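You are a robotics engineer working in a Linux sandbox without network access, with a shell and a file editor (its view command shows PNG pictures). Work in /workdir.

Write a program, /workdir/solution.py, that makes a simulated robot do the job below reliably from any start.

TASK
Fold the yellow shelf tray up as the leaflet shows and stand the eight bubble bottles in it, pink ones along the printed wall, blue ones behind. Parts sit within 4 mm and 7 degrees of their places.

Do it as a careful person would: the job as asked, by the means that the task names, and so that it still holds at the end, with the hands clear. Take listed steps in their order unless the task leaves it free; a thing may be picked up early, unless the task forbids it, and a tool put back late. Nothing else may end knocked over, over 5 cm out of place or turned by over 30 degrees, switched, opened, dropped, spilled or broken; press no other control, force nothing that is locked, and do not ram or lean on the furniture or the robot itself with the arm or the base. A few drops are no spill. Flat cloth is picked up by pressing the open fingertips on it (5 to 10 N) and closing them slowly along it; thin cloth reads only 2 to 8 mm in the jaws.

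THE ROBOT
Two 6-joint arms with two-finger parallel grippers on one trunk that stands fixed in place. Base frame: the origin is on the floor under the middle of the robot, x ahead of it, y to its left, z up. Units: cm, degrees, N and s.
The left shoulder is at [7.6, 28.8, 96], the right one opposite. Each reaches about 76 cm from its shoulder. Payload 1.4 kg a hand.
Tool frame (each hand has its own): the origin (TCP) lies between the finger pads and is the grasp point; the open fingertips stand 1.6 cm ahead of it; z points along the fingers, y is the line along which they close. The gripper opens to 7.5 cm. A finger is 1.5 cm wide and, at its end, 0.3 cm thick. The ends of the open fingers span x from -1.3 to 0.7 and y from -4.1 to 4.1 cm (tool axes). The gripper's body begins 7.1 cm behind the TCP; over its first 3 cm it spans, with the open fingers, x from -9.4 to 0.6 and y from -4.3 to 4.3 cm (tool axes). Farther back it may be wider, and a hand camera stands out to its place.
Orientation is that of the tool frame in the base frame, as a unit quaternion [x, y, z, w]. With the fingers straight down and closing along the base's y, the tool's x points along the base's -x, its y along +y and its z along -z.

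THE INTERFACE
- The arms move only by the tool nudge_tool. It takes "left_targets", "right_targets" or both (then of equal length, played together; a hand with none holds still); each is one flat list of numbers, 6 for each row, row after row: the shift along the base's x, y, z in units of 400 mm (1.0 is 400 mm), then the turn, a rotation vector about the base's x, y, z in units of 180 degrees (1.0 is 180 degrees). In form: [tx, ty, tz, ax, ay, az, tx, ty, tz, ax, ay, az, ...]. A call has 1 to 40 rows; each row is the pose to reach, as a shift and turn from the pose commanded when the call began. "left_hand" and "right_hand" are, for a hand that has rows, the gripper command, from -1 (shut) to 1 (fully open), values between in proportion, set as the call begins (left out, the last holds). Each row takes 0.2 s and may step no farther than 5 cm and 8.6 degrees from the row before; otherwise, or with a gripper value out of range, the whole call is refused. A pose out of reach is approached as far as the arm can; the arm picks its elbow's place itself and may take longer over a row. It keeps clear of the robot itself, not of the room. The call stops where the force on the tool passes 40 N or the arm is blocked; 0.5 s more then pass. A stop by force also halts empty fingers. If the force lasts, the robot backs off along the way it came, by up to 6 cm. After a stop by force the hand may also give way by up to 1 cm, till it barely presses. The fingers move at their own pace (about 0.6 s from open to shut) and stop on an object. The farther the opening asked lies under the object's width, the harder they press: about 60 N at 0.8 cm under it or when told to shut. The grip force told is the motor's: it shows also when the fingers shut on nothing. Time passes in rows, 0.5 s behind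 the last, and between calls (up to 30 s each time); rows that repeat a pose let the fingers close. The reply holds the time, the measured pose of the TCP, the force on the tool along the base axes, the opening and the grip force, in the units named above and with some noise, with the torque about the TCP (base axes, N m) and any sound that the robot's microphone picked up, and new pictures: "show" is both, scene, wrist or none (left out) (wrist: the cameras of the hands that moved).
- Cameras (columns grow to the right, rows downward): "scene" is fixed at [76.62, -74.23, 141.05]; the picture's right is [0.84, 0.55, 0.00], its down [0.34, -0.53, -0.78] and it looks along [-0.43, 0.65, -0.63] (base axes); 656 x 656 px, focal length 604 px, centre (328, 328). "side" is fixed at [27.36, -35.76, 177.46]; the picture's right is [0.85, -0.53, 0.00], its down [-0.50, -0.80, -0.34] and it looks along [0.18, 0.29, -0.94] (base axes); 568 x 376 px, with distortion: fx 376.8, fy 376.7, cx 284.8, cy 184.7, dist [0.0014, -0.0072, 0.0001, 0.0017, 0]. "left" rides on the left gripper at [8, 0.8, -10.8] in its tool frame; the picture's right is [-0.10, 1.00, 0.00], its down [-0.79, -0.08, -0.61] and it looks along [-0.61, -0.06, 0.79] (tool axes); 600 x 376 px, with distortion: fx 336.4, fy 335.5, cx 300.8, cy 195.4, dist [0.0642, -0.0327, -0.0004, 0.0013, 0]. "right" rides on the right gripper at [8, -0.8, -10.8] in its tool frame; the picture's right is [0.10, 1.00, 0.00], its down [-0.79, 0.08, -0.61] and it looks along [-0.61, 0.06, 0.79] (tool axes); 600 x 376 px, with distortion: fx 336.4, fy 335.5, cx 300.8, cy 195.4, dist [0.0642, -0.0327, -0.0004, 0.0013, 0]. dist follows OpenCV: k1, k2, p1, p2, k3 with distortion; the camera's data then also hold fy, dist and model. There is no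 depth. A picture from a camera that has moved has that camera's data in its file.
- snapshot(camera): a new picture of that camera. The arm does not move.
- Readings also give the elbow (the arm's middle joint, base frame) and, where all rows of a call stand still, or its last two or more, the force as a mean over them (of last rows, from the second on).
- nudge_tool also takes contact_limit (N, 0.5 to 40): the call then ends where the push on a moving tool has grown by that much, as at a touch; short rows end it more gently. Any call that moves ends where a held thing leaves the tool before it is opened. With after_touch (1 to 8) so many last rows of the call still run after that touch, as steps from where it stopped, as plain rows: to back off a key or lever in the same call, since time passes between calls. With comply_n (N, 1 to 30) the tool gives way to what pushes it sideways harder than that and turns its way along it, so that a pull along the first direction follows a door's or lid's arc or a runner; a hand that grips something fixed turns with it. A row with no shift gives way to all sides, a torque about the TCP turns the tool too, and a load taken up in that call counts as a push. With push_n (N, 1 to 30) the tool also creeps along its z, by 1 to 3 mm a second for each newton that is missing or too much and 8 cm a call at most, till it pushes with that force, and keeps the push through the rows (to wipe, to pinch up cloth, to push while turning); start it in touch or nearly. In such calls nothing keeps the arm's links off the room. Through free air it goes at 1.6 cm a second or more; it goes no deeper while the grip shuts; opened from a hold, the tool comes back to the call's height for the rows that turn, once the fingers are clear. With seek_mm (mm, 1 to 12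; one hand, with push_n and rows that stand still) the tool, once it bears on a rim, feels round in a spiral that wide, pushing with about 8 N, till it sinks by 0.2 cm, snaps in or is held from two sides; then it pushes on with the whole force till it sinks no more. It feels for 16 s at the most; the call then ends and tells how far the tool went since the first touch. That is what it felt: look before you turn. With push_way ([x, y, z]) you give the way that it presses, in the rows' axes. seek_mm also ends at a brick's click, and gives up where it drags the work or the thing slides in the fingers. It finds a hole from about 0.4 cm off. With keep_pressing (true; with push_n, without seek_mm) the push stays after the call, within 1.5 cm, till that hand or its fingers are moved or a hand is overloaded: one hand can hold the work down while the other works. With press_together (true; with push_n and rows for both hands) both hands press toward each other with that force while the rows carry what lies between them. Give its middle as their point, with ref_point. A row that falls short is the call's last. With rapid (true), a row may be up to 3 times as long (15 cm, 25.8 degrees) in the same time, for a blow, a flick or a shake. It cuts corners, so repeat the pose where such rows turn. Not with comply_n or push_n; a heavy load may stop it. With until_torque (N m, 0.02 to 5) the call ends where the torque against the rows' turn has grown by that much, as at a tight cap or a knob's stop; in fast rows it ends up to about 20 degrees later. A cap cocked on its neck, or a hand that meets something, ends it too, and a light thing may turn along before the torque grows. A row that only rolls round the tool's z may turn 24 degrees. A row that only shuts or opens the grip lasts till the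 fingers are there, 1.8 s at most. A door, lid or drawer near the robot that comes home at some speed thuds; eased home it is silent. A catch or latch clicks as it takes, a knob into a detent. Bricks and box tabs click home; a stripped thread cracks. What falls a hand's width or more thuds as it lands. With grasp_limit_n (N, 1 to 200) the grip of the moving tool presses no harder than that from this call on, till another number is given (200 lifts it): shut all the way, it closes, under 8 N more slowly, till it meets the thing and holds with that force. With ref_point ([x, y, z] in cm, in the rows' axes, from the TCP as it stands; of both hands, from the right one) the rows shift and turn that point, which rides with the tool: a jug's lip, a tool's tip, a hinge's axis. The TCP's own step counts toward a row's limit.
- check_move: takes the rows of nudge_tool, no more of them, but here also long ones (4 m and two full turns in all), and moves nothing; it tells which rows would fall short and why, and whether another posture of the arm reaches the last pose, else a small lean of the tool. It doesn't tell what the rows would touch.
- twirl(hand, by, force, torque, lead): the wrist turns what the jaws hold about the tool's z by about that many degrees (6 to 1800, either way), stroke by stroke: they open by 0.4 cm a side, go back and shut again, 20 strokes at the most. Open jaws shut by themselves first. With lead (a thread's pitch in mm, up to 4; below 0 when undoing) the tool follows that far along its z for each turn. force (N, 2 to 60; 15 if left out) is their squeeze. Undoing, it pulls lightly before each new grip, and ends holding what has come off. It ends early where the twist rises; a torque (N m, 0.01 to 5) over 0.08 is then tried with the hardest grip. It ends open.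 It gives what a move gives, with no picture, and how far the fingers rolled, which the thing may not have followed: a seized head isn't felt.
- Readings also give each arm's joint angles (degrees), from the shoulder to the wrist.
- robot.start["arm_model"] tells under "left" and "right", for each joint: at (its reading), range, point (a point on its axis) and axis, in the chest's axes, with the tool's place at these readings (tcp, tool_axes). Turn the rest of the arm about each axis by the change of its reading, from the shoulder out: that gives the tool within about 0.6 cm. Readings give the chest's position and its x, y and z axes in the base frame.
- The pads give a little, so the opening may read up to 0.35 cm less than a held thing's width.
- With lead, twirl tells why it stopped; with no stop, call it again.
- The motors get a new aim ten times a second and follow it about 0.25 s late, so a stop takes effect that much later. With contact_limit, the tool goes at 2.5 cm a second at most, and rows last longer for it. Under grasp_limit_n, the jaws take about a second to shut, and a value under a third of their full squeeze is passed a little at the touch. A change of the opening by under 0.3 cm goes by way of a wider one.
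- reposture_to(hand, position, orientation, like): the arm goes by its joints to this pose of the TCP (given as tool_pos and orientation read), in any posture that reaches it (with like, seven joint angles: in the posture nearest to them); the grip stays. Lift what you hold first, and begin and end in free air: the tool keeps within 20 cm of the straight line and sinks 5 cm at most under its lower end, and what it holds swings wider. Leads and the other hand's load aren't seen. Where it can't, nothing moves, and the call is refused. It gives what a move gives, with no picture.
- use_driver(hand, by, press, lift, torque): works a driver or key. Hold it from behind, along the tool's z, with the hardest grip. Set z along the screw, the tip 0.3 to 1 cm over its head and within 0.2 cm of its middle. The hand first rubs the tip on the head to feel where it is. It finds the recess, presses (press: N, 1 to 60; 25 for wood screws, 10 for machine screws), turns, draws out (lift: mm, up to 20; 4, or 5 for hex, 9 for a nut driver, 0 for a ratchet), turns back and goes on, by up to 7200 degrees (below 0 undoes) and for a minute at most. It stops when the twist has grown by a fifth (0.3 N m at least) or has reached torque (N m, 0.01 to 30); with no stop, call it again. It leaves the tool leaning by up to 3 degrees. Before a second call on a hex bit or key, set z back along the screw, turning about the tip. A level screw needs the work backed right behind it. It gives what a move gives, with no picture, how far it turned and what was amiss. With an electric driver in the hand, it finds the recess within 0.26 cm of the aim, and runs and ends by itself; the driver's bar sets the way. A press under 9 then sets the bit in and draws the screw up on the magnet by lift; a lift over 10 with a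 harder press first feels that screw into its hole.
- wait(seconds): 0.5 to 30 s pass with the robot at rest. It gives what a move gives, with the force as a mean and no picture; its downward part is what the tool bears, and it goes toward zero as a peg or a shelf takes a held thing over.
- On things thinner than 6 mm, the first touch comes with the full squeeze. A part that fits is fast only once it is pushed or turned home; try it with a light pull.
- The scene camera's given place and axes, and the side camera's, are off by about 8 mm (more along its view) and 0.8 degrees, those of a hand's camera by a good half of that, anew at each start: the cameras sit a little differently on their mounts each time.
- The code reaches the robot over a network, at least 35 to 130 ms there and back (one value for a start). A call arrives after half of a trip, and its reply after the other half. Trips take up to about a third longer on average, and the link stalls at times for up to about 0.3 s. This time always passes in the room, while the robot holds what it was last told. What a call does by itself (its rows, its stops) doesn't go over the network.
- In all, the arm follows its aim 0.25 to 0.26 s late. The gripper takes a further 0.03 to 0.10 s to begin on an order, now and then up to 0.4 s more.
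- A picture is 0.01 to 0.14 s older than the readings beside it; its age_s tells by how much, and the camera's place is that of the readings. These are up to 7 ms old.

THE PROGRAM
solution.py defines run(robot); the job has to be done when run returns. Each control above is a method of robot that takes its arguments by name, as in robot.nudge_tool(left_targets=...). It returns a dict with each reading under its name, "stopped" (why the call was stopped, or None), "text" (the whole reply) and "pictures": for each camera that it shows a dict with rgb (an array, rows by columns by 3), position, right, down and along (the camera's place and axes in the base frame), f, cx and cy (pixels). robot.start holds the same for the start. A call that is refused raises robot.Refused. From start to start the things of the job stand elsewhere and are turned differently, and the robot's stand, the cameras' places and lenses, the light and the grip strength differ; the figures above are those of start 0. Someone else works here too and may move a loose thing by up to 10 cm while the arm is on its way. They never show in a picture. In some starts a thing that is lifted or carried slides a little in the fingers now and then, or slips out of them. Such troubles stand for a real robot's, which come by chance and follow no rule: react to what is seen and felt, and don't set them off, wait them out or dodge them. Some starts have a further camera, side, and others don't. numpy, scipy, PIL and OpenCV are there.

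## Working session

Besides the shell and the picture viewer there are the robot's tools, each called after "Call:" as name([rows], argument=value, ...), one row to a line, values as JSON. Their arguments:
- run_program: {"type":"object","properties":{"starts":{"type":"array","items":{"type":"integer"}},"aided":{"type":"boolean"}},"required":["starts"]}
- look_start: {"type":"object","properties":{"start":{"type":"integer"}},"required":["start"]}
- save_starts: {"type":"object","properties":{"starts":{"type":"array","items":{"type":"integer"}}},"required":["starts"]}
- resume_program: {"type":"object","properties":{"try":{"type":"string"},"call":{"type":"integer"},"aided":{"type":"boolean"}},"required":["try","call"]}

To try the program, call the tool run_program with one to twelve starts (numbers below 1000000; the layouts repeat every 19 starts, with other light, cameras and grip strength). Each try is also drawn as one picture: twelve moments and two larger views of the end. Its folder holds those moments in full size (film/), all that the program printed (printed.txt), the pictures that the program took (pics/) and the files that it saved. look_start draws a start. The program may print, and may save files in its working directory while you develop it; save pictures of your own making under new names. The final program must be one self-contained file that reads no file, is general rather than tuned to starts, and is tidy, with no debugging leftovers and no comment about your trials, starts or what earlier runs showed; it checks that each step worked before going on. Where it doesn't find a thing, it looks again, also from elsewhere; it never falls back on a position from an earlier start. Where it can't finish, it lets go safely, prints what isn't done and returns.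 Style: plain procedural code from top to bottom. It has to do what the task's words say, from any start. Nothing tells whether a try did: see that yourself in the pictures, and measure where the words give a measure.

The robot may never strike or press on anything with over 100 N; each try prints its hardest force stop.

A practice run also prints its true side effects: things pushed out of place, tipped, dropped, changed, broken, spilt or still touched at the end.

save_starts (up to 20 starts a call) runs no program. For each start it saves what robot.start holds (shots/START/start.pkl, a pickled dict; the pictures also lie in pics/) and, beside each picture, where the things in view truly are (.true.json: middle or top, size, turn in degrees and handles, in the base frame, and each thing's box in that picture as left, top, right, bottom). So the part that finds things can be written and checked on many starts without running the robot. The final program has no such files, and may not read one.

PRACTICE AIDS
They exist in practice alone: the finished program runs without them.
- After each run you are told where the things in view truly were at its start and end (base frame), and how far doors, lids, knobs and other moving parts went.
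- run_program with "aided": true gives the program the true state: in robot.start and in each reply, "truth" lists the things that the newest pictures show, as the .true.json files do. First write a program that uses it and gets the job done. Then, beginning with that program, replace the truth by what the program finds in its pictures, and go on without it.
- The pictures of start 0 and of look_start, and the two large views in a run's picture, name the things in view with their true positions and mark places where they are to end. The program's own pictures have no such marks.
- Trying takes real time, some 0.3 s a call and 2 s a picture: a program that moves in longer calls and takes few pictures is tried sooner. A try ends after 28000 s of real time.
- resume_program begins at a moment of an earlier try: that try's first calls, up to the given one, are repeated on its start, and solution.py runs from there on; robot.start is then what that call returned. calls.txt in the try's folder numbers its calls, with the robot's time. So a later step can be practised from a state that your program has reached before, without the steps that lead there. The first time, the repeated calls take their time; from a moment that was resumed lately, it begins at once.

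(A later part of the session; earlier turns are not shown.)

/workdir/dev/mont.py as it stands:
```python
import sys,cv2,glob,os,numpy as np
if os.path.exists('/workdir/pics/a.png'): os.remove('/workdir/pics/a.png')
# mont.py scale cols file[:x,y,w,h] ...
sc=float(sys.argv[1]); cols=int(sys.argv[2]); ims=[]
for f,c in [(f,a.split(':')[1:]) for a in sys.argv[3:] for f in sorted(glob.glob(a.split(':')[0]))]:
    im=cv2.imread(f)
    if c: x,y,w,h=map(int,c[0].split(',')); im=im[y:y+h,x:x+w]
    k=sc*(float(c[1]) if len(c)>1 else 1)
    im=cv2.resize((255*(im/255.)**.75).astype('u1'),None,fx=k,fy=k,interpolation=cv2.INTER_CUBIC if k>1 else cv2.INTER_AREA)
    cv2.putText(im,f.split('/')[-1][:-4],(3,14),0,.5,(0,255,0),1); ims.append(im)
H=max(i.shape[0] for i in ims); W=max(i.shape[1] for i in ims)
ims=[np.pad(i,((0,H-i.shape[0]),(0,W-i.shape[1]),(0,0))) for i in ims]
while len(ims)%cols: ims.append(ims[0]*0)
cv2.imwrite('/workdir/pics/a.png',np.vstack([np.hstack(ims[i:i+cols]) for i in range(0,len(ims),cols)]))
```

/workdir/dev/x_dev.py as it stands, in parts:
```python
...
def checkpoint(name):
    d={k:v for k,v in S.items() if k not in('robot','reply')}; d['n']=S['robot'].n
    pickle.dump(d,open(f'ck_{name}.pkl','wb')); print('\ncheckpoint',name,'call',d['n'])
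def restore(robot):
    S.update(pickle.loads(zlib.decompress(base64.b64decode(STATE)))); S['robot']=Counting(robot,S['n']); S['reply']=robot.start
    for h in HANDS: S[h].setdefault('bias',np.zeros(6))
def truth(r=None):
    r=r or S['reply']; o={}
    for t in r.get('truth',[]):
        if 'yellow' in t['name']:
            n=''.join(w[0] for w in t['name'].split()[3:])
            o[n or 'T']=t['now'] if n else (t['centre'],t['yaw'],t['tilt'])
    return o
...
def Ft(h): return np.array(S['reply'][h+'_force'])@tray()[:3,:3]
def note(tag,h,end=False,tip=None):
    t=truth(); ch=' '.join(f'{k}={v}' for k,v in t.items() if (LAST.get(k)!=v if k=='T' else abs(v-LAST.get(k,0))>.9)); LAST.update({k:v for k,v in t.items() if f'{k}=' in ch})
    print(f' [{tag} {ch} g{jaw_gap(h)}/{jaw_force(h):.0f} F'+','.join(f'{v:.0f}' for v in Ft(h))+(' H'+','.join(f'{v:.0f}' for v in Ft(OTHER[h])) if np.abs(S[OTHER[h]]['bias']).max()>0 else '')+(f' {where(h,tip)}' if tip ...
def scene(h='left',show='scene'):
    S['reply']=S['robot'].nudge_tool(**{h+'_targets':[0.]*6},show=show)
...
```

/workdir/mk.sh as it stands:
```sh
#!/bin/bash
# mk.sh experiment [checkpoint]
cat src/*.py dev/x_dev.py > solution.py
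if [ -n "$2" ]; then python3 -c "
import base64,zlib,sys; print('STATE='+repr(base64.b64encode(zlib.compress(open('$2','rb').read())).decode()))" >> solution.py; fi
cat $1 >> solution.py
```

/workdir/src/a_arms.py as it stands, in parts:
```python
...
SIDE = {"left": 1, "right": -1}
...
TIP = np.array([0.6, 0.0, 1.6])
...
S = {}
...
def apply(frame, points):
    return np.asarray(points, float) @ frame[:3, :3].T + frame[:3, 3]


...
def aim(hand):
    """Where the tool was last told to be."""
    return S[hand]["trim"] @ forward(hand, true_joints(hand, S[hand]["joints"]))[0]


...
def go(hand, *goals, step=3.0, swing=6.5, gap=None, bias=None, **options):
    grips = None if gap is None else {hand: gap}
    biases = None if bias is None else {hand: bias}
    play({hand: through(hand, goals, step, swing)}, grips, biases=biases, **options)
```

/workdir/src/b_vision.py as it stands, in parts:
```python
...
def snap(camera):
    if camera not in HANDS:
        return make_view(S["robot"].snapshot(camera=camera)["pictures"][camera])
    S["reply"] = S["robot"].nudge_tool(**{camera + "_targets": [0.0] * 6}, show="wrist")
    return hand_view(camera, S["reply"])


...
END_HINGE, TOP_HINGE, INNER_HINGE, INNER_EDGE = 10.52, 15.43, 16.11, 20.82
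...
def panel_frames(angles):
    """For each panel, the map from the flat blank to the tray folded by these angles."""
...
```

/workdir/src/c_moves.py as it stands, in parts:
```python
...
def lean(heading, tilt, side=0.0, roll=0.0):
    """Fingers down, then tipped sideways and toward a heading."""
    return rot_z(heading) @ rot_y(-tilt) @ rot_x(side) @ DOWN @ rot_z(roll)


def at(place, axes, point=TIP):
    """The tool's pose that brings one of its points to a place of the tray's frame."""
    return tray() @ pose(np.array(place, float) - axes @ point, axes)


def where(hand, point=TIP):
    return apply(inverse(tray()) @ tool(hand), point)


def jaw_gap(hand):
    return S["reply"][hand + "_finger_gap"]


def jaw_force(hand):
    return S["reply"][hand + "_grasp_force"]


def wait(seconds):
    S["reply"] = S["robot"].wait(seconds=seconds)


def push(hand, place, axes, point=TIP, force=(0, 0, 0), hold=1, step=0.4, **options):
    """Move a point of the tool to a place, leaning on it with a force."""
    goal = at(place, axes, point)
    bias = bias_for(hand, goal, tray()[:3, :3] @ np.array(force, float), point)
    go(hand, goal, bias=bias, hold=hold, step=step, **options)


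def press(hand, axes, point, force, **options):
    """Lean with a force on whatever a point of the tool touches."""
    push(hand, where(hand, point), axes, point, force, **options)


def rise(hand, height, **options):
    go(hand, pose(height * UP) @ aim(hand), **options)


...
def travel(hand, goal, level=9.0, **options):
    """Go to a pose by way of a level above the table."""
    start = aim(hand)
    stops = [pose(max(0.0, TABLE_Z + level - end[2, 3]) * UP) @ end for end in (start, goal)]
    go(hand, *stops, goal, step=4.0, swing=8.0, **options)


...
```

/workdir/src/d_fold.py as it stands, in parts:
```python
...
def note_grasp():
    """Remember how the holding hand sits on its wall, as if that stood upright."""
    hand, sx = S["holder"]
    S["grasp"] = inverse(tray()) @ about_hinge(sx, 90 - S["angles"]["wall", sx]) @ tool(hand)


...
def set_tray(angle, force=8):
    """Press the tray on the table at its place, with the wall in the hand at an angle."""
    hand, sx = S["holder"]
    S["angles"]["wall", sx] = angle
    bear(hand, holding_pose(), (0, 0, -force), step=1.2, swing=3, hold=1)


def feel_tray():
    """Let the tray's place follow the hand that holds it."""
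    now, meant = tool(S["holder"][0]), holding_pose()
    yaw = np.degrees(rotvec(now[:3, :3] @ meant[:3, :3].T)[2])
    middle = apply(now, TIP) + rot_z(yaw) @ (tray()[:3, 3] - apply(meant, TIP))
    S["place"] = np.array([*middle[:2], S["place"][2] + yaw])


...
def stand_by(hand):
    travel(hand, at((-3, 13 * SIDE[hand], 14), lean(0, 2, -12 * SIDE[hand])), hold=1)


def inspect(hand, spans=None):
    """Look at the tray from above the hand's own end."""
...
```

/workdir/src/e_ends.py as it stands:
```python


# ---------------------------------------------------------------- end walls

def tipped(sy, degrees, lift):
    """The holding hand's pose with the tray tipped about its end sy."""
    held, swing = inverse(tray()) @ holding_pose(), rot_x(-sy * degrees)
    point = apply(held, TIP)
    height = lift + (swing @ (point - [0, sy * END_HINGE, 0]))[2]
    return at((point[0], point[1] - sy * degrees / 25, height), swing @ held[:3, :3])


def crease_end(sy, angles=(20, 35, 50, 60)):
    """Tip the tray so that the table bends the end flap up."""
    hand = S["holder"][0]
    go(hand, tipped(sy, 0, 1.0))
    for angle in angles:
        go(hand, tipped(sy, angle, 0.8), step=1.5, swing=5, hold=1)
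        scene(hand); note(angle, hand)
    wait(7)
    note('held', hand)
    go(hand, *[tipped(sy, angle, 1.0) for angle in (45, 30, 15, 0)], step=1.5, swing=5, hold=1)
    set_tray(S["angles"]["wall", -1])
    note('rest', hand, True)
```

Call:
resume_program(try="067_start12", call=249, aided=true)

```text
start 12: the program ran to its end; ended at 497 s after 16 calls; force stops 0; side effects: shelf tray front is still touched; picture: runs/069_start12/film.png
truly, at the start (base frame, cm): yellow shelf tray middle [41.3, 5.9, 74.1], turned -96.0 degrees; small bubble bottle middle [30.9, 36.8, 79.9], turned -14.0 degrees; small bubble bottle middle [32.9, -22.4, 79.9], turned -9.0 degrees; small bubble bottle middle [32.3, 43.9, 79.9], turned 5.0 degrees; small bubble bottle middle [36.4, -37.4, 79.9], turned 78.0 degrees; small bubble bottle middle [43.8, -26.0, 79.9], turned 88.0 degrees; small bubble bottle middle [38.5, 32.4, 79.9], turned 24.0 degrees; small bubble bottle middle [57.7, -31.5, 79.9], turned -5.0 degrees; small bubble bottle middle [56.7, 45.2, 79.9], turned 160.0 degrees; yellow shelf tray left front ear middle [35.0, 19.3, 74.1], turned to -0.0 degrees (shut 90.0, open 0.0); yellow shelf tray right front ear middle [32.2, -5.7, 74.1], turned to 0.0 degrees (shut 90.0, open 0.0); yellow shelf tray right inner wall middle [39.2, -12.5, 74.1], turned to -0.0 degrees (shut 90.0, open 0.0); yellow shelf tray right wall top middle [39.5, -9.8, 74.1], turned to -0.0 degrees (shut 90.0, open 0.0); yellow shelf tray left outer wall middle [42.8, 18.9, 74.1], turned to 0.0 degrees (shut 90.0, open 0.0); yellow shelf tray left wall top middle [43.1, 21.6, 74.1], turned to -0.0 degrees (shut 90.0, open 0.0); yellow shelf tray right outer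 wall middle [39.8, -7.0, 74.1], turned to 0.0 degrees (shut 90.0, open 0.0)
truly, at the end (base frame, cm): yellow shelf tray middle [42.8, -0.5, 74.2], turned -93.0 degrees; small bubble bottle middle [30.9, 36.8, 79.9], turned -14.0 degrees; small bubble bottle middle [32.9, -22.4, 79.9], turned -9.0 degrees; small bubble bottle middle [32.3, 43.9, 79.9], turned 5.0 degrees; small bubble bottle middle [36.4, -37.4, 79.9], turned 78.0 degrees; small bubble bottle middle [43.8, -26.0, 79.9], turned 88.0 degrees; small bubble bottle middle [38.5, 32.4, 79.9], turned 24.0 degrees; small bubble bottle middle [57.7, -31.5, 79.9], turned -5.0 degrees; small bubble bottle middle [56.7, 45.2, 79.9], turned 160.0 degrees; yellow shelf tray front wall middle [37.1, -0.2, 76.6], turned to 83.1 degrees (shut 90.0, open 0.0); yellow shelf tray left front ear middle [40.0, 9.8, 76.7], turned to 91.0 degrees (shut 90.0, open 0.0); yellow shelf tray left back ear middle [46.9, 9.2, 76.8], turned to 96.8 degrees (shut 90.0, open 0.0); yellow shelf tray left outer wall middle [43.6, 12.5, 74.2], turned to 0.1 degrees (shut 90.0, open 0.0); yellow shelf tray back wall middle [48.7, -0.8, 76.6], turned to 80.2 degrees (shut 90.0, open 0.0); yellow shelf tray right inner wall middle [41.9, -18.2, 77.6], turned to 1.4 degrees (shut 90.0, open 0.0); yellow shelf tray left wall top middle [43.7, 15.3, 74.2], turned to -0.0 degrees (shut 90.0, open 0.0)
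truly, parts that move: yellow shelf tray left front ear turns from 90 (shut) to 0 (open) degrees: -0 at the start, -0 to 91 on the way, 91 at the end; yellow shelf tray right front ear turns from 90 (shut) to 0 (open) degrees: 0 at the start, 0 to 86.9 on the way, 86.3 at the end; yellow shelf tray right inner wall turns from 90 (shut) to 0 (open) degrees: -0 at the start, -0 to 1.4 on the way, 1.4 at the end; yellow shelf tray right wall top turns from 90 (shut) to 0 (open) degrees: -0 at the start, -0 to 1.3 on the way, 1.3 at the end; yellow shelf tray left outer wall turns from 90 (shut) to 0 (open) degrees: 0 at the start, 0 to 0.1 on the way, 0.1 at the end; yellow shelf tray left wall top turns from 90 (shut) to 0 (open) degrees: -0 at the start, -0 to -0 on the way, -0 at the end; yellow shelf tray right outer wall turns from 90 (shut) to 0 (open) degrees: 0 at the start, 0 to 0 on the way, 0 at the end; yellow shelf tray front wall turns from 90 (shut) to 0 (open) degrees: 81.8 at the start, 76.8 to 83.1 on the way, 83.1 at the end
[53, 42, 22, 4, -13, -20]
 [20 T=([43.6, 0.2, 78.8], -94.0, 18) fw=81.2 lfe=91.0 lbe=96.8 bw=80.2 rfe=86.7 g0.22/58 F-2,1,0] [35 T=([43.6, 1.3, 81.2], -94.0, 32) g0.22/58 F-0,1,1] [50 T=([43.7, 3.3, 83.1], -93.0, 48) g0.22/58 F-2,2,0] [60 T=([43.8, 4.6, 84.0], -93.0, 58) rbe=97.8 g0.22/58 F0,1,1] [held T=([43.7, 4.7, 84.1], -93.0, 58) g0.22/58 F-1,2,0] [rest T=([42.8, -0.5, 74.2], -93.0, 0) fw=83.0 g0.22/58 F-1,3,12]

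 look264 0.77 [42.81  0.32 -1.76] [0.01 0.82 1.24] fw=78/83.1 row=23/
 [e riw=1.4 g0.22/58 F-2,2,12]
checkpoint crease call 265
```

```bash
cd /workdir && cat >> src/e_ends.py <<'E'


def on_flap(sy, outer, curl, reach=3.0):
    """Where the leading fingertip stands on the inner wall while the end is folded by these angles."""
    frame = panel_frames({**S["angles"], ("outer", sy): outer, ("top", sy): curl, ("inner", sy): curl})["inner", sy]
    return apply(frame, (0, sy * (INNER_HINGE + reach), -0.15)), frame[:3, 2]


def roll_end(hand):
    sy = SIDE[hand]
    set_tray(89, force=10)
    axes = lean(0, 10, -15 * sy)
    travel(hand, at((0, sy * 21.5, 2.0), axes), level=8, gap=0, grasp_limit_n=200)
    for outer, curl, gap, side, force in ((40, 6, 0, 15, 2), (55, 12, 0, 15, 2), (72, 20, 1.5, 20, 3), (84, 30, 3, 20, 3), (86, 38, 4.5, 20, 4),
                                          (86, 46, 4.5, 20, 5), (88, 54, 4.3, 20, 6), (88, 62, 3.8, 15, 6), (90, 70, 3.0, 8, 4), (90, 78, 2.0, 0, 3), (90, 90, 0, 0, 0)):
        feel_tray()
        place, way = on_flap(sy, outer, curl)
        point = np.array([0.3, -sy * gap / 2, 1.6])
        push(hand, place, lean(0, 10, -side * sy), point, force * way, step=0.5, gap=gap, hold=2, show='wrist')
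        note(f'{outer},{curl}', hand, True, tip=point)
    wait(3); note('shut', hand, True)
    go(hand, aim(hand), gap=2.5, hold=3); rise(hand, 6); note('off', hand, True)
E
cat > dev/e33.py <<'E'
@guard
def run(robot):
    restore(robot); S['angles']['wall',-1]=83; note_grasp()
    roll_end('right'); stand_by('right'); snap('right'); scene(); note('e','left'); checkpoint('end')
E
./mk.sh dev/e33.py runs/069_start12/ck_crease.pkl
```

```text
(no output)
```

Call:
resume_program(try="069_start12", call=265, aided=true)

```text
start 12: the program ran to its end; ended at 532 s after 19 calls; force stops 0; side effects: shelf tray front is still touched; picture: runs/070_start12/film.png
truly, at the start (base frame, cm): yellow shelf tray middle [41.3, 5.9, 74.1], turned -96.0 degrees; small bubble bottle middle [30.9, 36.8, 79.9], turned -14.0 degrees; small bubble bottle middle [32.9, -22.4, 79.9], turned -9.0 degrees; small bubble bottle middle [32.3, 43.9, 79.9], turned 5.0 degrees; small bubble bottle middle [36.4, -37.4, 79.9], turned 78.0 degrees; small bubble bottle middle [43.8, -26.0, 79.9], turned 88.0 degrees; small bubble bottle middle [38.5, 32.4, 79.9], turned 24.0 degrees; small bubble bottle middle [57.7, -31.5, 79.9], turned -5.0 degrees; small bubble bottle middle [56.7, 45.2, 79.9], turned 160.0 degrees; yellow shelf tray left front ear middle [35.0, 19.3, 74.1], turned to -0.0 degrees (shut 90.0, open 0.0); yellow shelf tray right front ear middle [32.2, -5.7, 74.1], turned to 0.0 degrees (shut 90.0, open 0.0); yellow shelf tray right inner wall middle [39.2, -12.5, 74.1], turned to -0.0 degrees (shut 90.0, open 0.0); yellow shelf tray right wall top middle [39.5, -9.8, 74.1], turned to -0.0 degrees (shut 90.0, open 0.0); yellow shelf tray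 left outer wall middle [42.8, 18.9, 74.1], turned to 0.0 degrees (shut 90.0, open 0.0); yellow shelf tray left wall top middle [43.1, 21.6, 74.1], turned to -0.0 degrees (shut 90.0, open 0.0); yellow shelf tray right outer wall middle [39.8, -7.0, 74.1], turned to 0.0 degrees (shut 90.0, open 0.0)
truly, at the end (base frame, cm): yellow shelf tray middle [42.8, -0.4, 74.2], turned -93.0 degrees; small bubble bottle middle [30.9, 36.8, 79.9], turned -14.0 degrees; small bubble bottle middle [32.9, -22.4, 79.9], turned -9.0 degrees; small bubble bottle middle [32.3, 43.9, 79.9], turned 5.0 degrees; small bubble bottle middle [36.4, -37.4, 79.9], turned 78.0 degrees; small bubble bottle middle [43.6, -26.1, 79.9], turned 94.0 degrees; small bubble bottle middle [38.5, 32.4, 79.9], turned 24.0 degrees; small bubble bottle middle [57.7, -31.5, 79.9], turned -5.0 degrees; small bubble bottle middle [56.7, 45.2, 79.9], turned 160.0 degrees; yellow shelf tray front wall middle [37.3, -0.1, 76.6], turned to 89.0 degrees (shut 90.0, open 0.0); yellow shelf tray left front ear middle [40.3, 9.9, 76.5], turned to 91.0 degrees (shut 90.0, open 0.0); yellow shelf tray left back ear middle [46.8, 9.3, 76.8], turned to 96.8 degrees (shut 90.0, open 0.0); yellow shelf tray right inner wall middle [42.2, -11.6, 79.5], turned to 61.8 degrees (shut 90.0, open 0.0); yellow shelf tray left outer wall middle [43.6, 12.5, 74.2], turned to 0.6 degrees (shut 90.0, open 0.0); yellow shelf tray right wall top middle [42.1, -13.9, 78.4], turned to 45.3 degrees (shut 90.0, open 0.0); yellow shelf tray back wall middle [48.6, -0.8, 76.6], turned to 81.8 degrees (shut 90.0, open 0.0)
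truly, parts that move: yellow shelf tray left front ear turns from 90 (shut) to 0 (open) degrees: -0 at the start, -0 to 91 on the way, 91 at the end; yellow shelf tray right front ear turns from 90 (shut) to 0 (open) degrees: 0 at the start, 0 to 93.4 on the way, 87.1 at the end; yellow shelf tray right inner wall turns from 90 (shut) to 0 (open) degrees: -0 at the start, -0 to 111.6 on the way, 61.8 at the end; yellow shelf tray right wall top turns from 90 (shut) to 0 (open) degrees: -0 at the start, -0 to 87.1 on the way, 45.3 at the end; yellow shelf tray left outer wall turns from 90 (shut) to 0 (open) degrees: 0 at the start, 0 to 0.6 on the way, 0.6 at the end; yellow shelf tray left wall top turns from 90 (shut) to 0 (open) degrees: -0 at the start, -0 to -0 on the way, -0 at the end; yellow shelf tray right outer wall turns from 90 (shut) to 0 (open) degrees: 0 at the start, 0 to 90.7 on the way, 52.1 at the end; yellow shelf tray front wall turns from 90 (shut) to 0 (open) degrees: 81.8 at the start, 76.8 to 89.6 on the way, 89 at the end
 [40,6 T=([42.8, -0.5, 74.1], -93.0, 0) riw=9.3 fw=89.1 rwt=11.8 lfe=91.0 row=42.1 rbe=97.8 rfe=86.3 g0.0/44 F2,-2,2 H-0,1,10 [  0.48 -16.86   6.09]]
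 [55,12 T=([42.8, -0.5, 74.2], -93.0, 1) rwt=13.0 row=58.3 g0.0/45 F0,-1,-1 H-1,0,10 [  0.34 -14.1    7.51]]
 [72,20 T=([42.8, -0.5, 74.2], -93.0, 0) riw=8.1 rwt=10.9 row=80.8 rfe=88.7 g1.48/0 F-1,-1,-1 H0,1,9 [ -0.04 -11.06   8.44]]
 [84,30 T=([42.8, -0.5, 74.1], -93.0, 0) riw=15.0 rwt=22.6 row=90.6 rfe=90.1 g3.0/0 F-3,-2,2 H-0,1,10 [-0.28 -8.44  7.78]]
 [86,38 T=([42.8, -0.4, 74.1], -93.0, 0) rwt=40.4 g4.48/0 F-1,-1,4 H-1,-1,10 [-0.21 -7.76  6.9 ]]
 [86,46 rwt=56.5 g4.51/1 F0,0,4 H-1,1,10 [-0.21 -7.55  6.  ]]
 [88,54 rwt=81.0 row=86.4 rbe=100.3 g4.29/1 F0,1,6 H-0,-1,8 [-0.16 -7.73  4.91]]
 [88,62 rwt=68.4 riw=41.9 row=90.6 rfe=92.0 rbe=106.1 g3.85/2 F-2,0,9 H1,1,9 [-0.12 -7.51  4.32]]
 [90,70 T=([42.8, -0.5, 74.1], -93.0, 0) rwt=76.6 riw=59.6 row=86.4 rfe=89.2 rbe=88.7 g3.0/0 F-1,2,3 H-0,0,10 [ 0.01 -7.99  3.2 ]]
 [90,78 rwt=87.1 riw=68.8 row=88.3 g2.0/1 F-2,1,2 H-0,0,10 [ 0.02 -8.74  2.78]]
 [90,90 T=([42.8, -0.4, 74.1], -93.0, 0) rwt=71.9 riw=98.7 row=90.7 rfe=93.4 rbe=92.5 g1.15/46 F-3,-5,12 H-1,-0,9 [-0.14 -9.79  2.67]]
 [shut rwt=68.4 riw=111.6 rfe=90.0 rbe=90.0 g0.89/30 F-3,-3,12 H-0,0,11]
 [off T=([42.8, -0.4, 74.2], -93.0, 0) riw=61.9 rwt=45.3 rbe=88.9 row=52.1 rfe=87.1 g2.48/0 F-0,-0,-1 H0,-1,8]
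 [e lbe=96.8 bw=81.8 g0.22/58 F-1,1,10]
checkpoint end call 284
```

```bash
cd /workdir && ls runs/070_start12/pics/*.png | xargs -n1 basename | tr '\n' ' '; python3 dev/mont.py 1.15 3 $(ls runs/070_start12/pics/*right.png | sed -n '4p;7,11p' | sed 's/$/:150,0,300,260/')
```

```text
317_scene.png 320_right.png 321_right.png 322_right.png 323_right.png 324_right.png 325_right.png 326_right.png 327_right.png 328_right.png 329_right.png 330_right.png 336_right.png 337_scene.png 
```

View /workdir/pics/a.png

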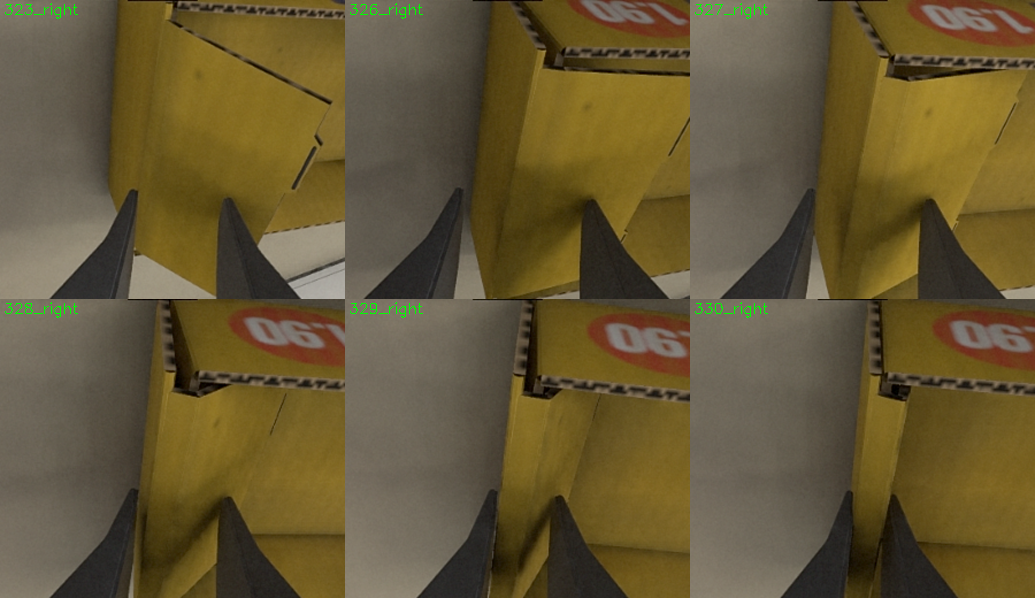

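```bash
cd /workdir && python3 - <<'E'
s=open('src/e_ends.py').read()
s=s.replace(", (90, 78, 2.0, 0, 3), (90, 90, 0, 0, 0)):",", (90, 78, 2.0, 0, 3)):")
a=s.index("    wait(3); note('shut'")
s=s[:a].replace("note(f'{outer},{curl}', hand, True, tip=point)","note(f'{outer},{curl}', hand) if curl > 60 else 0")+'''    checkpoint('pre')
    for gap, z, force in ((1.6, 1.6, 3), (1.25, 1.2, 4), (0.93, 1.0, 6), (0.6, 1.0, 10), (0.95, 1.0, 10)):
        push(hand, (0.3, sy * (10.65 - gap / 2), z), lean(0, 10), force=(0, -sy * 2, -force), gap=gap, hold=6, show='wrist')
        note(gap, hand, True, tip=TIP)
    go(hand, aim(hand), gap=2.5, hold=3); rise(hand, 6); note('off', hand, True)
'''
open('src/e_ends.py','w').write(s)
E
./mk.sh dev/e33.py runs/069_start12/ck_crease.pkl
```

```text
(no output)
```

Call:
resume_program(try="069_start12", call=265, aided=true)

```text
start 12: the program ran to its end; ended at 501 s after 2 calls; force stops 1, the hardest at 48 N; side effects: shelf tray front is still touched; tray bottle pink is still touched; picture: runs/071_start12/film.png
truly, at the start (base frame, cm): yellow shelf tray middle [41.3, 5.9, 74.1], turned -96.0 degrees; small bubble bottle middle [30.9, 36.8, 79.9], turned -14.0 degrees; small bubble bottle middle [32.9, -22.4, 79.9], turned -9.0 degrees; small bubble bottle middle [32.3, 43.9, 79.9], turned 5.0 degrees; small bubble bottle middle [36.4, -37.4, 79.9], turned 78.0 degrees; small bubble bottle middle [43.8, -26.0, 79.9], turned 88.0 degrees; small bubble bottle middle [38.5, 32.4, 79.9], turned 24.0 degrees; small bubble bottle middle [57.7, -31.5, 79.9], turned -5.0 degrees; small bubble bottle middle [56.7, 45.2, 79.9], turned 160.0 degrees; yellow shelf tray left front ear middle [35.0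, 19.3, 74.1], turned to -0.0 degrees (shut 90.0, open 0.0); yellow shelf tray right front ear middle [32.2, -5.7, 74.1], turned to 0.0 degrees (shut 90.0, open 0.0); yellow shelf tray right inner wall middle [39.2, -12.5, 74.1], turned to -0.0 degrees (shut 90.0, open 0.0); yellow shelf tray right wall top middle [39.5, -9.8, 74.1], turned to -0.0 degrees (shut 90.0, open 0.0); yellow shelf tray left outer wall middle [42.8, 18.9, 74.1], turned to 0.0 degrees (shut 90.0, open 0.0); yellow shelf tray left wall top middle [43.1, 21.6, 74.1], turned to -0.0 degrees (shut 90.0, open 0.0); yellow shelf tray right outer wall middle [39.8, -7.0, 74.1], turned to 0.0 degrees (shut 90.0, open 0.0)
truly, at the end (base frame, cm): yellow shelf tray middle [42.8, -0.5, 74.2], turned -93.0 degrees; small bubble bottle middle [30.9, 36.8, 79.9], turned -14.0 degrees; small bubble bottle middle [32.9, -22.4, 79.9], turned -9.0 degrees; small bubble bottle middle [32.3, 43.9, 79.9], turned 5.0 degrees; small bubble bottle middle [36.4, -37.4, 79.9], turned 78.0 degrees; small bubble bottle middle [43.9, -26.1, 79.9], turned 87.0 degrees; small bubble bottle middle [38.5, 32.4, 79.9], turned 24.0 degrees; small bubble bottle middle [57.7, -31.5, 79.9], turned -5.0 degrees; small bubble bottle middle [56.7, 45.2, 79.9], turned 160.0 degrees; yellow shelf tray right inner wall middle [41.8, -18.2, 77.6], turned to 1.4 degrees (shut 90.0, open 0.0); yellow shelf tray front wall middle [37.3, -0.2, 76.6], turned to 88.9 degrees (shut 90.0, open 0.0); yellow shelf tray left front ear middle [40.3, 9.8, 76.5], turned to 91.0 degrees (shut 90.0, open 0.0); yellow shelf tray right wall top middle [41.9, -15.7, 76.4], turned to 1.3 degrees (shut 90.0, open 0.0); yellow shelf tray right outer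 wall middle [42.1, -13.2, 75.2], turned to 24.8 degrees (shut 90.0, open 0.0); yellow shelf tray left back ear middle [46.9, 9.2, 76.8], turned to 96.8 degrees (shut 90.0, open 0.0); yellow shelf tray left outer wall middle [43.6, 12.5, 74.2], turned to 0.1 degrees (shut 90.0, open 0.0)
truly, parts that move: yellow shelf tray left front ear turns from 90 (shut) to 0 (open) degrees: -0 at the start, -0 to 91 on the way, 91 at the end; yellow shelf tray right front ear turns from 90 (shut) to 0 (open) degrees: 0 at the start, 0 to 0 on the way, 0 at the end; yellow shelf tray right inner wall turns from 90 (shut) to 0 (open) degrees: -0 at the start, -0 to 1.4 on the way, 1.4 at the end; yellow shelf tray right wall top turns from 90 (shut) to 0 (open) degrees: -0 at the start, -0 to 1.3 on the way, 1.3 at the end; yellow shelf tray left outer wall turns from 90 (shut) to 0 (open) degrees: 0 at the start, 0 to 0.1 on the way, 0.1 at the end; yellow shelf tray left wall top turns from 90 (shut) to 0 (open) degrees: -0 at the start, -0 to -0 on the way, -0 at the end; yellow shelf tray right outer wall turns from 90 (shut) to 0 (open) degrees: 0 at the start, 0 to 24.8 on the way, 24.8 at the end; yellow shelf tray front wall turns from 90 (shut) to 0 (open) degrees: 83.1 at the start, 83.1 to 89 on the way, 88.9 at the end

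  STOP call 267 stopped in row 6 (right hand): the force on the tool passed its limit at 48 N (the readings are from after the stop); the commanded pose is now the measured one
TROUBLE stopped in row 6 (right hand): the force on the tool passed its limit at 48 N (the readings are from after the stop); the commanded pose is now the measured one
```

```bash
cd /workdir && cat > dev/e33.py <<'E'
@guard
def run(robot):
    restore(robot); S['angles']['wall',-1]=83; note_grasp(); S['place']=S['place']+[0,4,0]; set_tray(83,3); set_tray(83); inspect('right')
    roll_end('right'); stand_by('right'); snap('right'); scene(); note('e','left'); checkpoint('end')
E
./mk.sh dev/e33.py runs/069_start12/ck_crease.pkl
```

```text
(no output)
```

Call:
resume_program(try="069_start12", call=265, aided=true)

```text
start 12: the program ran to its end; ended at 542 s after 26 calls; force stops 0; side effects: shelf tray front is still touched; picture: runs/072_start12/film.png
truly, at the start (base frame, cm): yellow shelf tray middle [41.3, 5.9, 74.1], turned -96.0 degrees; small bubble bottle middle [30.9, 36.8, 79.9], turned -14.0 degrees; small bubble bottle middle [32.9, -22.4, 79.9], turned -9.0 degrees; small bubble bottle middle [32.3, 43.9, 79.9], turned 5.0 degrees; small bubble bottle middle [36.4, -37.4, 79.9], turned 78.0 degrees; small bubble bottle middle [43.8, -26.0, 79.9], turned 88.0 degrees; small bubble bottle middle [38.5, 32.4, 79.9], turned 24.0 degrees; small bubble bottle middle [57.7, -31.5, 79.9], turned -5.0 degrees; small bubble bottle middle [56.7, 45.2, 79.9], turned 160.0 degrees; yellow shelf tray left front ear middle [35.0, 19.3, 74.1], turned to -0.0 degrees (shut 90.0, open 0.0); yellow shelf tray right front ear middle [32.2, -5.7, 74.1],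 turned to 0.0 degrees (shut 90.0, open 0.0); yellow shelf tray right inner wall middle [39.2, -12.5, 74.1], turned to -0.0 degrees (shut 90.0, open 0.0); yellow shelf tray right wall top middle [39.5, -9.8, 74.1], turned to -0.0 degrees (shut 90.0, open 0.0); yellow shelf tray left outer wall middle [42.8, 18.9, 74.1], turned to 0.0 degrees (shut 90.0, open 0.0); yellow shelf tray left wall top middle [43.1, 21.6, 74.1], turned to -0.0 degrees (shut 90.0, open 0.0); yellow shelf tray right outer wall middle [39.8, -7.0, 74.1], turned to 0.0 degrees (shut 90.0, open 0.0)
truly, at the end (base frame, cm): yellow shelf tray middle [43.2, 3.4, 74.1], turned -93.0 degrees; small bubble bottle middle [30.9, 36.8, 79.9], turned -14.0 degrees; small bubble bottle middle [32.9, -22.4, 79.9], turned -9.0 degrees; small bubble bottle middle [32.3, 43.9, 79.9], turned 5.0 degrees; small bubble bottle middle [36.4, -37.4, 79.9], turned 78.0 degrees; small bubble bottle middle [43.8, -26.0, 79.9], turned 87.0 degrees; small bubble bottle middle [38.5, 32.4, 79.9], turned 24.0 degrees; small bubble bottle middle [57.7, -31.5, 79.9], turned -5.0 degrees; small bubble bottle middle [56.7, 45.2, 79.9], turned 160.0 degrees; yellow shelf tray front wall middle [37.8, 3.7, 76.6], turned to 91.8 degrees (shut 90.0, open 0.0); yellow shelf tray left front ear middle [40.7, 13.7, 76.4], turned to 91.0 degrees (shut 90.0, open 0.0); yellow shelf tray left back ear middle [47.1, 13.2, 76.8], turned to 96.7 degrees (shut 90.0, open 0.0); yellow shelf tray left outer wall middle [43.8, 16.4, 74.2], turned to 0.5 degrees (shut 90.0, open 0.0); yellow shelf tray right inner wall middle [42.6, -7.9, 79.6], turned to 64.6 degrees (shut 90.0, open 0.0); yellow shelf tray right wall top middle [42.5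, -10.1, 78.3], turned to 41.9 degrees (shut 90.0, open 0.0); yellow shelf tray back wall middle [49.0, 3.1, 76.6], turned to 81.8 degrees (shut 90.0, open 0.0)
truly, parts that move: yellow shelf tray left front ear turns from 90 (shut) to 0 (open) degrees: -0 at the start, -0 to 91 on the way, 91 at the end; yellow shelf tray right front ear turns from 90 (shut) to 0 (open) degrees: 0 at the start, 0 to 90.6 on the way, 88 at the end; yellow shelf tray right inner wall turns from 90 (shut) to 0 (open) degrees: -0 at the start, -0 to 111 on the way, 64.6 at the end; yellow shelf tray right wall top turns from 90 (shut) to 0 (open) degrees: -0 at the start, -0 to 80.8 on the way, 41.9 at the end; yellow shelf tray left outer wall turns from 90 (shut) to 0 (open) degrees: 0 at the start, 0 to 0.5 on the way, 0.5 at the end; yellow shelf tray left wall top turns from 90 (shut) to 0 (open) degrees: -0 at the start, -0 to -0 on the way, -0 at the end; yellow shelf tray right outer wall turns from 90 (shut) to 0 (open) degrees: 0 at the start, 0 to 90.6 on the way, 51.9 at the end; yellow shelf tray front wall turns from 90 (shut) to 0 (open) degrees: 83.1 at the start, 82.2 to 92.3 on the way, 91.8 at the end

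 look269 0.90 [43.04  4.04 -2.15] [-0.06  0.84  0.85] 
 [88,62 T=([43.1, 3.4, 74.1], -93.0, 0) rwt=65.1 riw=51.3 row=90.4 rfe=89.8 rbe=101.9 fw=91.9 lfe=91.0 g3.81/1 F-1,-0,9 H-1,-1,9] [90,70 rwt=76.1 riw=57.6 row=86.8 rbe=88.7 g3.03/2 F-1,2,3 H0,1,10] [90,78 riw=79.4 row=88.1 g2.07/0 F-2,-1,2 H-2,1,9]
checkpoint pre call 281
 [1.6 riw=100.4 row=89.4 rwt=66.9 g1.63/2 F-0,-2,2 H-2,1,9 [-0.02 -9.6   1.77]]
 [1.25 riw=109.0 rwt=69.4 rbe=89.8 g1.04/3 F1,-0,2 H-1,0,10 [ 0.16 -9.84  1.09]]
 [0.93 riw=110.3 g0.96/4 F-3,-3,4 H-0,1,8 [ 0.22 -9.89  0.99]]
 [0.6  g0.89/32 F-2,-2,9 H0,0,8 [ 0.32 -9.97  1.04]]
 [0.95 rwt=68.4 g1.0/2 F-2,-2,2 H-0,-0,8 [ 0.27 -9.77  0.72]]
 [off T=([43.2, 3.4, 74.2], -93.0, 0) riw=64.8 rwt=41.9 rbe=88.8 row=51.9 rfe=88.0 g2.52/0 F0,-1,-0 H1,-0,7]
 [e T=([43.2, 3.4, 74.1], -93.0, 0) lbe=96.7 bw=81.8 g0.22/58 F-1,-0,8]
checkpoint end call 291
```

```bash
cd /workdir && cat > dev/e34.py <<'E'
def full(h,tag):
    o={}
    for cam,show in (('left','wrist'),('right','wrist'),('left','scene')): scene(cam,show); o.update(truth())
    print(tag,{k:v for k,v in o.items() if k[0]!='l'},jaw_gap(h),jaw_force(h),Ft(h).round(0),where(h))
@guard
def run(robot):
    restore(robot); hand='right'; sy=-1; ax=lean(0,10)
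    push(hand,(0.3,sy*9.9,3.2),ax,gap=1.5,hold=3); full(hand,'open')
    push(hand,(0.3,sy*10.1,3.2),ax,force=(0,2,0),gap=0,grasp_limit_n=8,hold=8); full(hand,'clamp')
    for z,f in ((2.6,10),(2.0,16),(1.4,22)):
        push(hand,(0.3,sy*10.1,z),ax,force=(0,2,-f),hold=3); full(hand,z)
    go(hand, aim(hand), gap=2.5, hold=3); rise(hand, 6); note('off', hand, True)
E
./mk.sh dev/e34.py runs/072_start12/ck_pre.pkl
```

```text
(no output)
```

Call:
resume_program(try="072_start12", call=281, aided=true)

```text
start 12: the program ran to its end; ended at 547 s after 22 calls; force stops 0; side effects: shelf tray front is still touched; picture: runs/073_start12/film.png
truly, at the start (base frame, cm): yellow shelf tray middle [41.3, 5.9, 74.1], turned -96.0 degrees; small bubble bottle middle [30.9, 36.8, 79.9], turned -14.0 degrees; small bubble bottle middle [32.9, -22.4, 79.9], turned -9.0 degrees; small bubble bottle middle [32.3, 43.9, 79.9], turned 5.0 degrees; small bubble bottle middle [36.4, -37.4, 79.9], turned 78.0 degrees; small bubble bottle middle [43.8, -26.0, 79.9], turned 88.0 degrees; small bubble bottle middle [38.5, 32.4, 79.9], turned 24.0 degrees; small bubble bottle middle [57.7, -31.5, 79.9], turned -5.0 degrees; small bubble bottle middle [56.7, 45.2, 79.9], turned 160.0 degrees; yellow shelf tray left front ear middle [35.0, 19.3, 74.1], turned to -0.0 degrees (shut 90.0, open 0.0); yellow shelf tray right front ear middle [32.2, -5.7, 74.1], turned to 0.0 degrees (shut 90.0, open 0.0); yellow shelf tray right inner wall middle [39.2, -12.5, 74.1], turned to -0.0 degrees (shut 90.0, open 0.0); yellow shelf tray right wall top middle [39.5, -9.8, 74.1], turned to -0.0 degrees (shut 90.0, open 0.0); yellow shelf tray left outer wall middle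 [42.8, 18.9, 74.1], turned to 0.0 degrees (shut 90.0, open 0.0); yellow shelf tray left wall top middle [43.1, 21.6, 74.1], turned to -0.0 degrees (shut 90.0, open 0.0); yellow shelf tray right outer wall middle [39.8, -7.0, 74.1], turned to 0.0 degrees (shut 90.0, open 0.0)
truly, at the end (base frame, cm): yellow shelf tray middle [43.3, 3.4, 74.1], turned -93.0 degrees; small bubble bottle middle [32.9, -22.4, 79.9], turned -9.0 degrees; small bubble bottle middle [32.3, 43.9, 79.9], turned 5.0 degrees; small bubble bottle middle [36.4, -37.4, 79.9], turned 78.0 degrees; small bubble bottle middle [43.8, -26.0, 79.9], turned 87.0 degrees; small bubble bottle middle [38.5, 32.4, 79.9], turned 24.0 degrees; small bubble bottle middle [57.7, -31.5, 79.9], turned -5.0 degrees; small bubble bottle middle [56.7, 45.2, 79.9], turned 160.0 degrees; yellow shelf tray right wall top middle [42.8, -6.8, 79.1], turned to 78.7 degrees (shut 90.0, open 0.0); yellow shelf tray front wall middle [37.9, 3.7, 76.6], turned to 91.6 degrees (shut 90.0, open 0.0); yellow shelf tray right inner wall middle [42.8, -6.4, 76.8], turned to 100.3 degrees (shut 90.0, open 0.0); yellow shelf tray left front ear middle [40.8, 13.7, 76.4], turned to 90.9 degrees (shut 90.0, open 0.0); yellow shelf tray right outer wall middle [42.7, -7.1, 76.6], turned to 89.5 degrees (shut 90.0, open 0.0); yellow shelf tray right back ear middle [46.2, -6.9, 76.7], turned to 89.6 degrees (shut 90.0, open 0.0); yellow shelf tray left back ear middle [47.2, 13.2, 76.7], turned to 96.7 degrees (shut 90.0, open 0.0); yellow shelf tray left outer wall middle [43.9, 16.4, 74.2], turned to 0.5 degrees (shut 90.0, open 0.0)
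truly, parts that move: yellow shelf tray left front ear turns from 90 (shut) to 0 (open) degrees: -0 at the start, -0 to 91 on the way, 90.9 at the end; yellow shelf tray right front ear turns from 90 (shut) to 0 (open) degrees: 0 at the start, 0 to 90.6 on the way, 89.5 at the end; yellow shelf tray right inner wall turns from 90 (shut) to 0 (open) degrees: -0 at the start, -0 to 114.2 on the way, 100.3 at the end; yellow shelf tray right wall top turns from 90 (shut) to 0 (open) degrees: -0 at the start, -0 to 80.8 on the way, 78.7 at the end; yellow shelf tray left outer wall turns from 90 (shut) to 0 (open) degrees: 0 at the start, 0 to 0.5 on the way, 0.5 at the end; yellow shelf tray left wall top turns from 90 (shut) to 0 (open) degrees: -0 at the start, -0 to -0 on the way, -0 at the end; yellow shelf tray right outer wall turns from 90 (shut) to 0 (open) degrees: 0 at the start, 0 to 90.6 on the way, 89.5 at the end; yellow shelf tray front wall turns from 90 (shut) to 0 (open) degrees: 83.1 at the start, 82.2 to 92.3 on the way, 91.6 at the end
open {'T': ([43.2, 3.4, 74.2], -93.0, 0), 'rwt': 64.5, 'riw': 99.2, 'row': 88.6, 'rfe': 89.4, 'rbe': 89.2, 'fw': 91.7} 1.55 2.7 [1. 2. 0.] [ 0.   -9.89  3.02]
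clamp {'T': ([43.3, 3.4, 74.2], -93.0, 0), 'rwt': 66.2, 'riw': 113.6, 'row': 90.2, 'rfe': 89.6, 'rbe': 89.7, 'fw': 91.8} 0.89 21.0 [-4. -1. -3.] [ 0.02 -9.99  3.05]
2.6 {'T': ([43.3, 3.4, 74.1], -93.0, 0), 'rwt': 65.6, 'riw': 114.2, 'row': 90.2, 'rfe': 89.7, 'rbe': 89.7, 'fw': 91.6} 0.89 20.7 [-3. -3. 16.] [  0.08 -10.03   2.98]
2.0 {'T': ([43.3, 3.4, 74.1], -93.0, 0), 'rwt': 75.6, 'riw': 104.6, 'row': 89.8, 'rfe': 89.5, 'rbe': 89.5, 'fw': 91.5} 0.89 21.5 [-1. -2. 23.] [ 0.09 -9.98  2.53]

  SOUND call 298 ['heard: click, click']
1.4 {'T': ([43.3, 3.4, 74.1], -93.0, 0), 'riw': 100.2, 'row': 89.6, 'rwt': 80.3, 'rfe': 89.5, 'rbe': 89.4, 'fw': 91.5} 0.89 22.2 [-2. -1. 23.] [ 0.19 -9.9   1.75]
 [off T=([43.3, 3.4, 74.1], -93.0, 0) rwt=78.7 fw=91.6 riw=100.3 lfe=90.9 row=89.5 rbe=89.6 rfe=89.5 lbe=96.7 g2.52/0 F-1,-0,-1 H0,0,8]
```

```bash
cd /workdir && cat > dev/e34.py <<'E'
def full(h,tag,n=3):
    o={}
    for cam,show in (('left','wrist'),('right','wrist'),('left','scene'))[:n]: scene(cam,show); o.update(truth())
    print(tag,{k:v for k,v in o.items() if k[0]!='l'},jaw_gap(h),jaw_force(h),Ft(h).round(0),where(h))
@guard
def run(robot):
    restore(robot); hand='right'; sy=-1; ax=lean(0,10)
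    push(hand,(0.3,sy*9.9,3.2),ax,gap=1.5,hold=3)
    push(hand,(0.3,sy*10.1,3.2),ax,force=(0,2,0),gap=0,grasp_limit_n=8,hold=8)
    for z,f in ((2.0,18),(1.2,22),(0.7,22)):
        push(hand,(0.3,sy*10.1,z),ax,force=(0,2,-f),hold=3); note(z,hand,tip=TIP)
    wait(5); full(hand,'held')
    press(hand,ax,TIP,(0,0,0),gap=2.5, hold=3); rise(hand, 6); full(hand,'off')
    ax=lean(0,10,0,-90); ax=lean(0,10)
    for x in (3,-3):
        travel(hand,at((x,sy*10.05,6.2),ax),level=7,gap=0,grasp_limit_n=200)
        push(hand,(x,sy*10.05,5.2),ax,force=(0,0,-14),hold=3); full(hand,'press'); wait(5); rise(hand,2); full(hand,'off')
    inspect(hand); print(S['angles']); checkpoint('end1')
E
./mk.sh dev/e34.py runs/072_start12/ck_pre.pkl
```

```text
(no output)
```

Call:
resume_program(try="072_start12", call=281, aided=true)

```text
start 12: the program ran to its end; ended at 526 s after 1 calls; force stops 0; side effects: shelf tray front is still touched; shelf tray right side is still touched; shelf tray right inner is still touched; picture: runs/074_start12/film.png
truly, at the start (base frame, cm): yellow shelf tray middle [41.3, 5.9, 74.1], turned -96.0 degrees; small bubble bottle middle [30.9, 36.8, 79.9], turned -14.0 degrees; small bubble bottle middle [32.9, -22.4, 79.9], turned -9.0 degrees; small bubble bottle middle [32.3, 43.9, 79.9], turned 5.0 degrees; small bubble bottle middle [36.4, -37.4, 79.9], turned 78.0 degrees; small bubble bottle middle [43.8, -26.0, 79.9], turned 88.0 degrees; small bubble bottle middle [38.5, 32.4, 79.9], turned 24.0 degrees; small bubble bottle middle [57.7, -31.5, 79.9], turned -5.0 degrees; small bubble bottle middle [56.7, 45.2, 79.9], turned 160.0 degrees; yellow shelf tray left front ear middle [35.0, 19.3, 74.1], turned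 to -0.0 degrees (shut 90.0, open 0.0); yellow shelf tray right front ear middle [32.2, -5.7, 74.1], turned to 0.0 degrees (shut 90.0, open 0.0); yellow shelf tray right inner wall middle [39.2, -12.5, 74.1], turned to -0.0 degrees (shut 90.0, open 0.0); yellow shelf tray right wall top middle [39.5, -9.8, 74.1], turned to -0.0 degrees (shut 90.0, open 0.0); yellow shelf tray left outer wall middle [42.8, 18.9, 74.1], turned to 0.0 degrees (shut 90.0, open 0.0); yellow shelf tray left wall top middle [43.1, 21.6, 74.1], turned to -0.0 degrees (shut 90.0, open 0.0); yellow shelf tray right outer wall middle [39.8, -7.0, 74.1], turned to 0.0 degrees (shut 90.0, open 0.0)
truly, at the end (base frame, cm): yellow shelf tray middle [43.2, 3.4, 74.1], turned -93.0 degrees; small bubble bottle middle [30.9, 36.8, 79.9], turned -14.0 degrees; small bubble bottle middle [32.9, -22.4, 79.9], turned -9.0 degrees; small bubble bottle middle [32.3, 43.9, 79.9], turned 5.0 degrees; small bubble bottle middle [36.4, -37.4, 79.9], turned 78.0 degrees; small bubble bottle middle [43.8, -26.0, 79.9], turned 87.0 degrees; small bubble bottle middle [38.5, 32.4, 79.9], turned 24.0 degrees; small bubble bottle middle [57.7, -31.5, 79.9], turned -5.0 degrees; small bubble bottle middle [56.7, 45.2, 79.9], turned 160.0 degrees; yellow shelf tray right wall top middle [42.7, -6.9, 79.2], turned to 64.2 degrees (shut 90.0, open 0.0); yellow shelf tray right inner wall middle [42.7, -5.9, 77.1], turned to 99.3 degrees (shut 90.0, open 0.0); yellow shelf tray right outer wall middle [42.7, -7.2, 76.6], turned to 88.7 degrees (shut 90.0, open 0.0); yellow shelf tray right front ear middle [39.7, -6.6, 76.4], turned to 89.4 degrees (shut 90.0, open 0.0); yellow shelf tray right back ear middle [46.1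, -7.0, 76.8], turned to 89.2 degrees (shut 90.0, open 0.0); yellow shelf tray front wall middle [37.8, 3.7, 76.6], turned to 91.7 degrees (shut 90.0, open 0.0); yellow shelf tray left front ear middle [40.7, 13.7, 76.4], turned to 91.0 degrees (shut 90.0, open 0.0)
truly, parts that move: yellow shelf tray left front ear turns from 90 (shut) to 0 (open) degrees: -0 at the start, -0 to 91 on the way, 91 at the end; yellow shelf tray right front ear turns from 90 (shut) to 0 (open) degrees: 0 at the start, 0 to 89.4 on the way, 89.4 at the end; yellow shelf tray right inner wall turns from 90 (shut) to 0 (open) degrees: -0 at the start, -0 to 99.3 on the way, 99.3 at the end; yellow shelf tray right wall top turns from 90 (shut) to 0 (open) degrees: -0 at the start, -0 to 76.4 on the way, 64.2 at the end; yellow shelf tray left outer wall turns from 90 (shut) to 0 (open) degrees: 0 at the start, 0 to 0 on the way, 0 at the end; yellow shelf tray left wall top turns from 90 (shut) to 0 (open) degrees: -0 at the start, -0 to -0 on the way, -0 at the end; yellow shelf tray right outer wall turns from 90 (shut) to 0 (open) degrees: 0 at the start, 0 to 88.7 on the way, 88.7 at the end; yellow shelf tray right back ear turns from 90 (shut) to 0 (open) degrees: 89.1 at the start, 89.1 to 89.2 on the way, 89.2 at the end

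  STOP call 282 stopped in row 5 (right hand): the held thing left the tool; the commanded pose is now the measured one
TROUBLE stopped in row 5 (right hand): the held thing left the tool; the commanded pose is now the measured one
```

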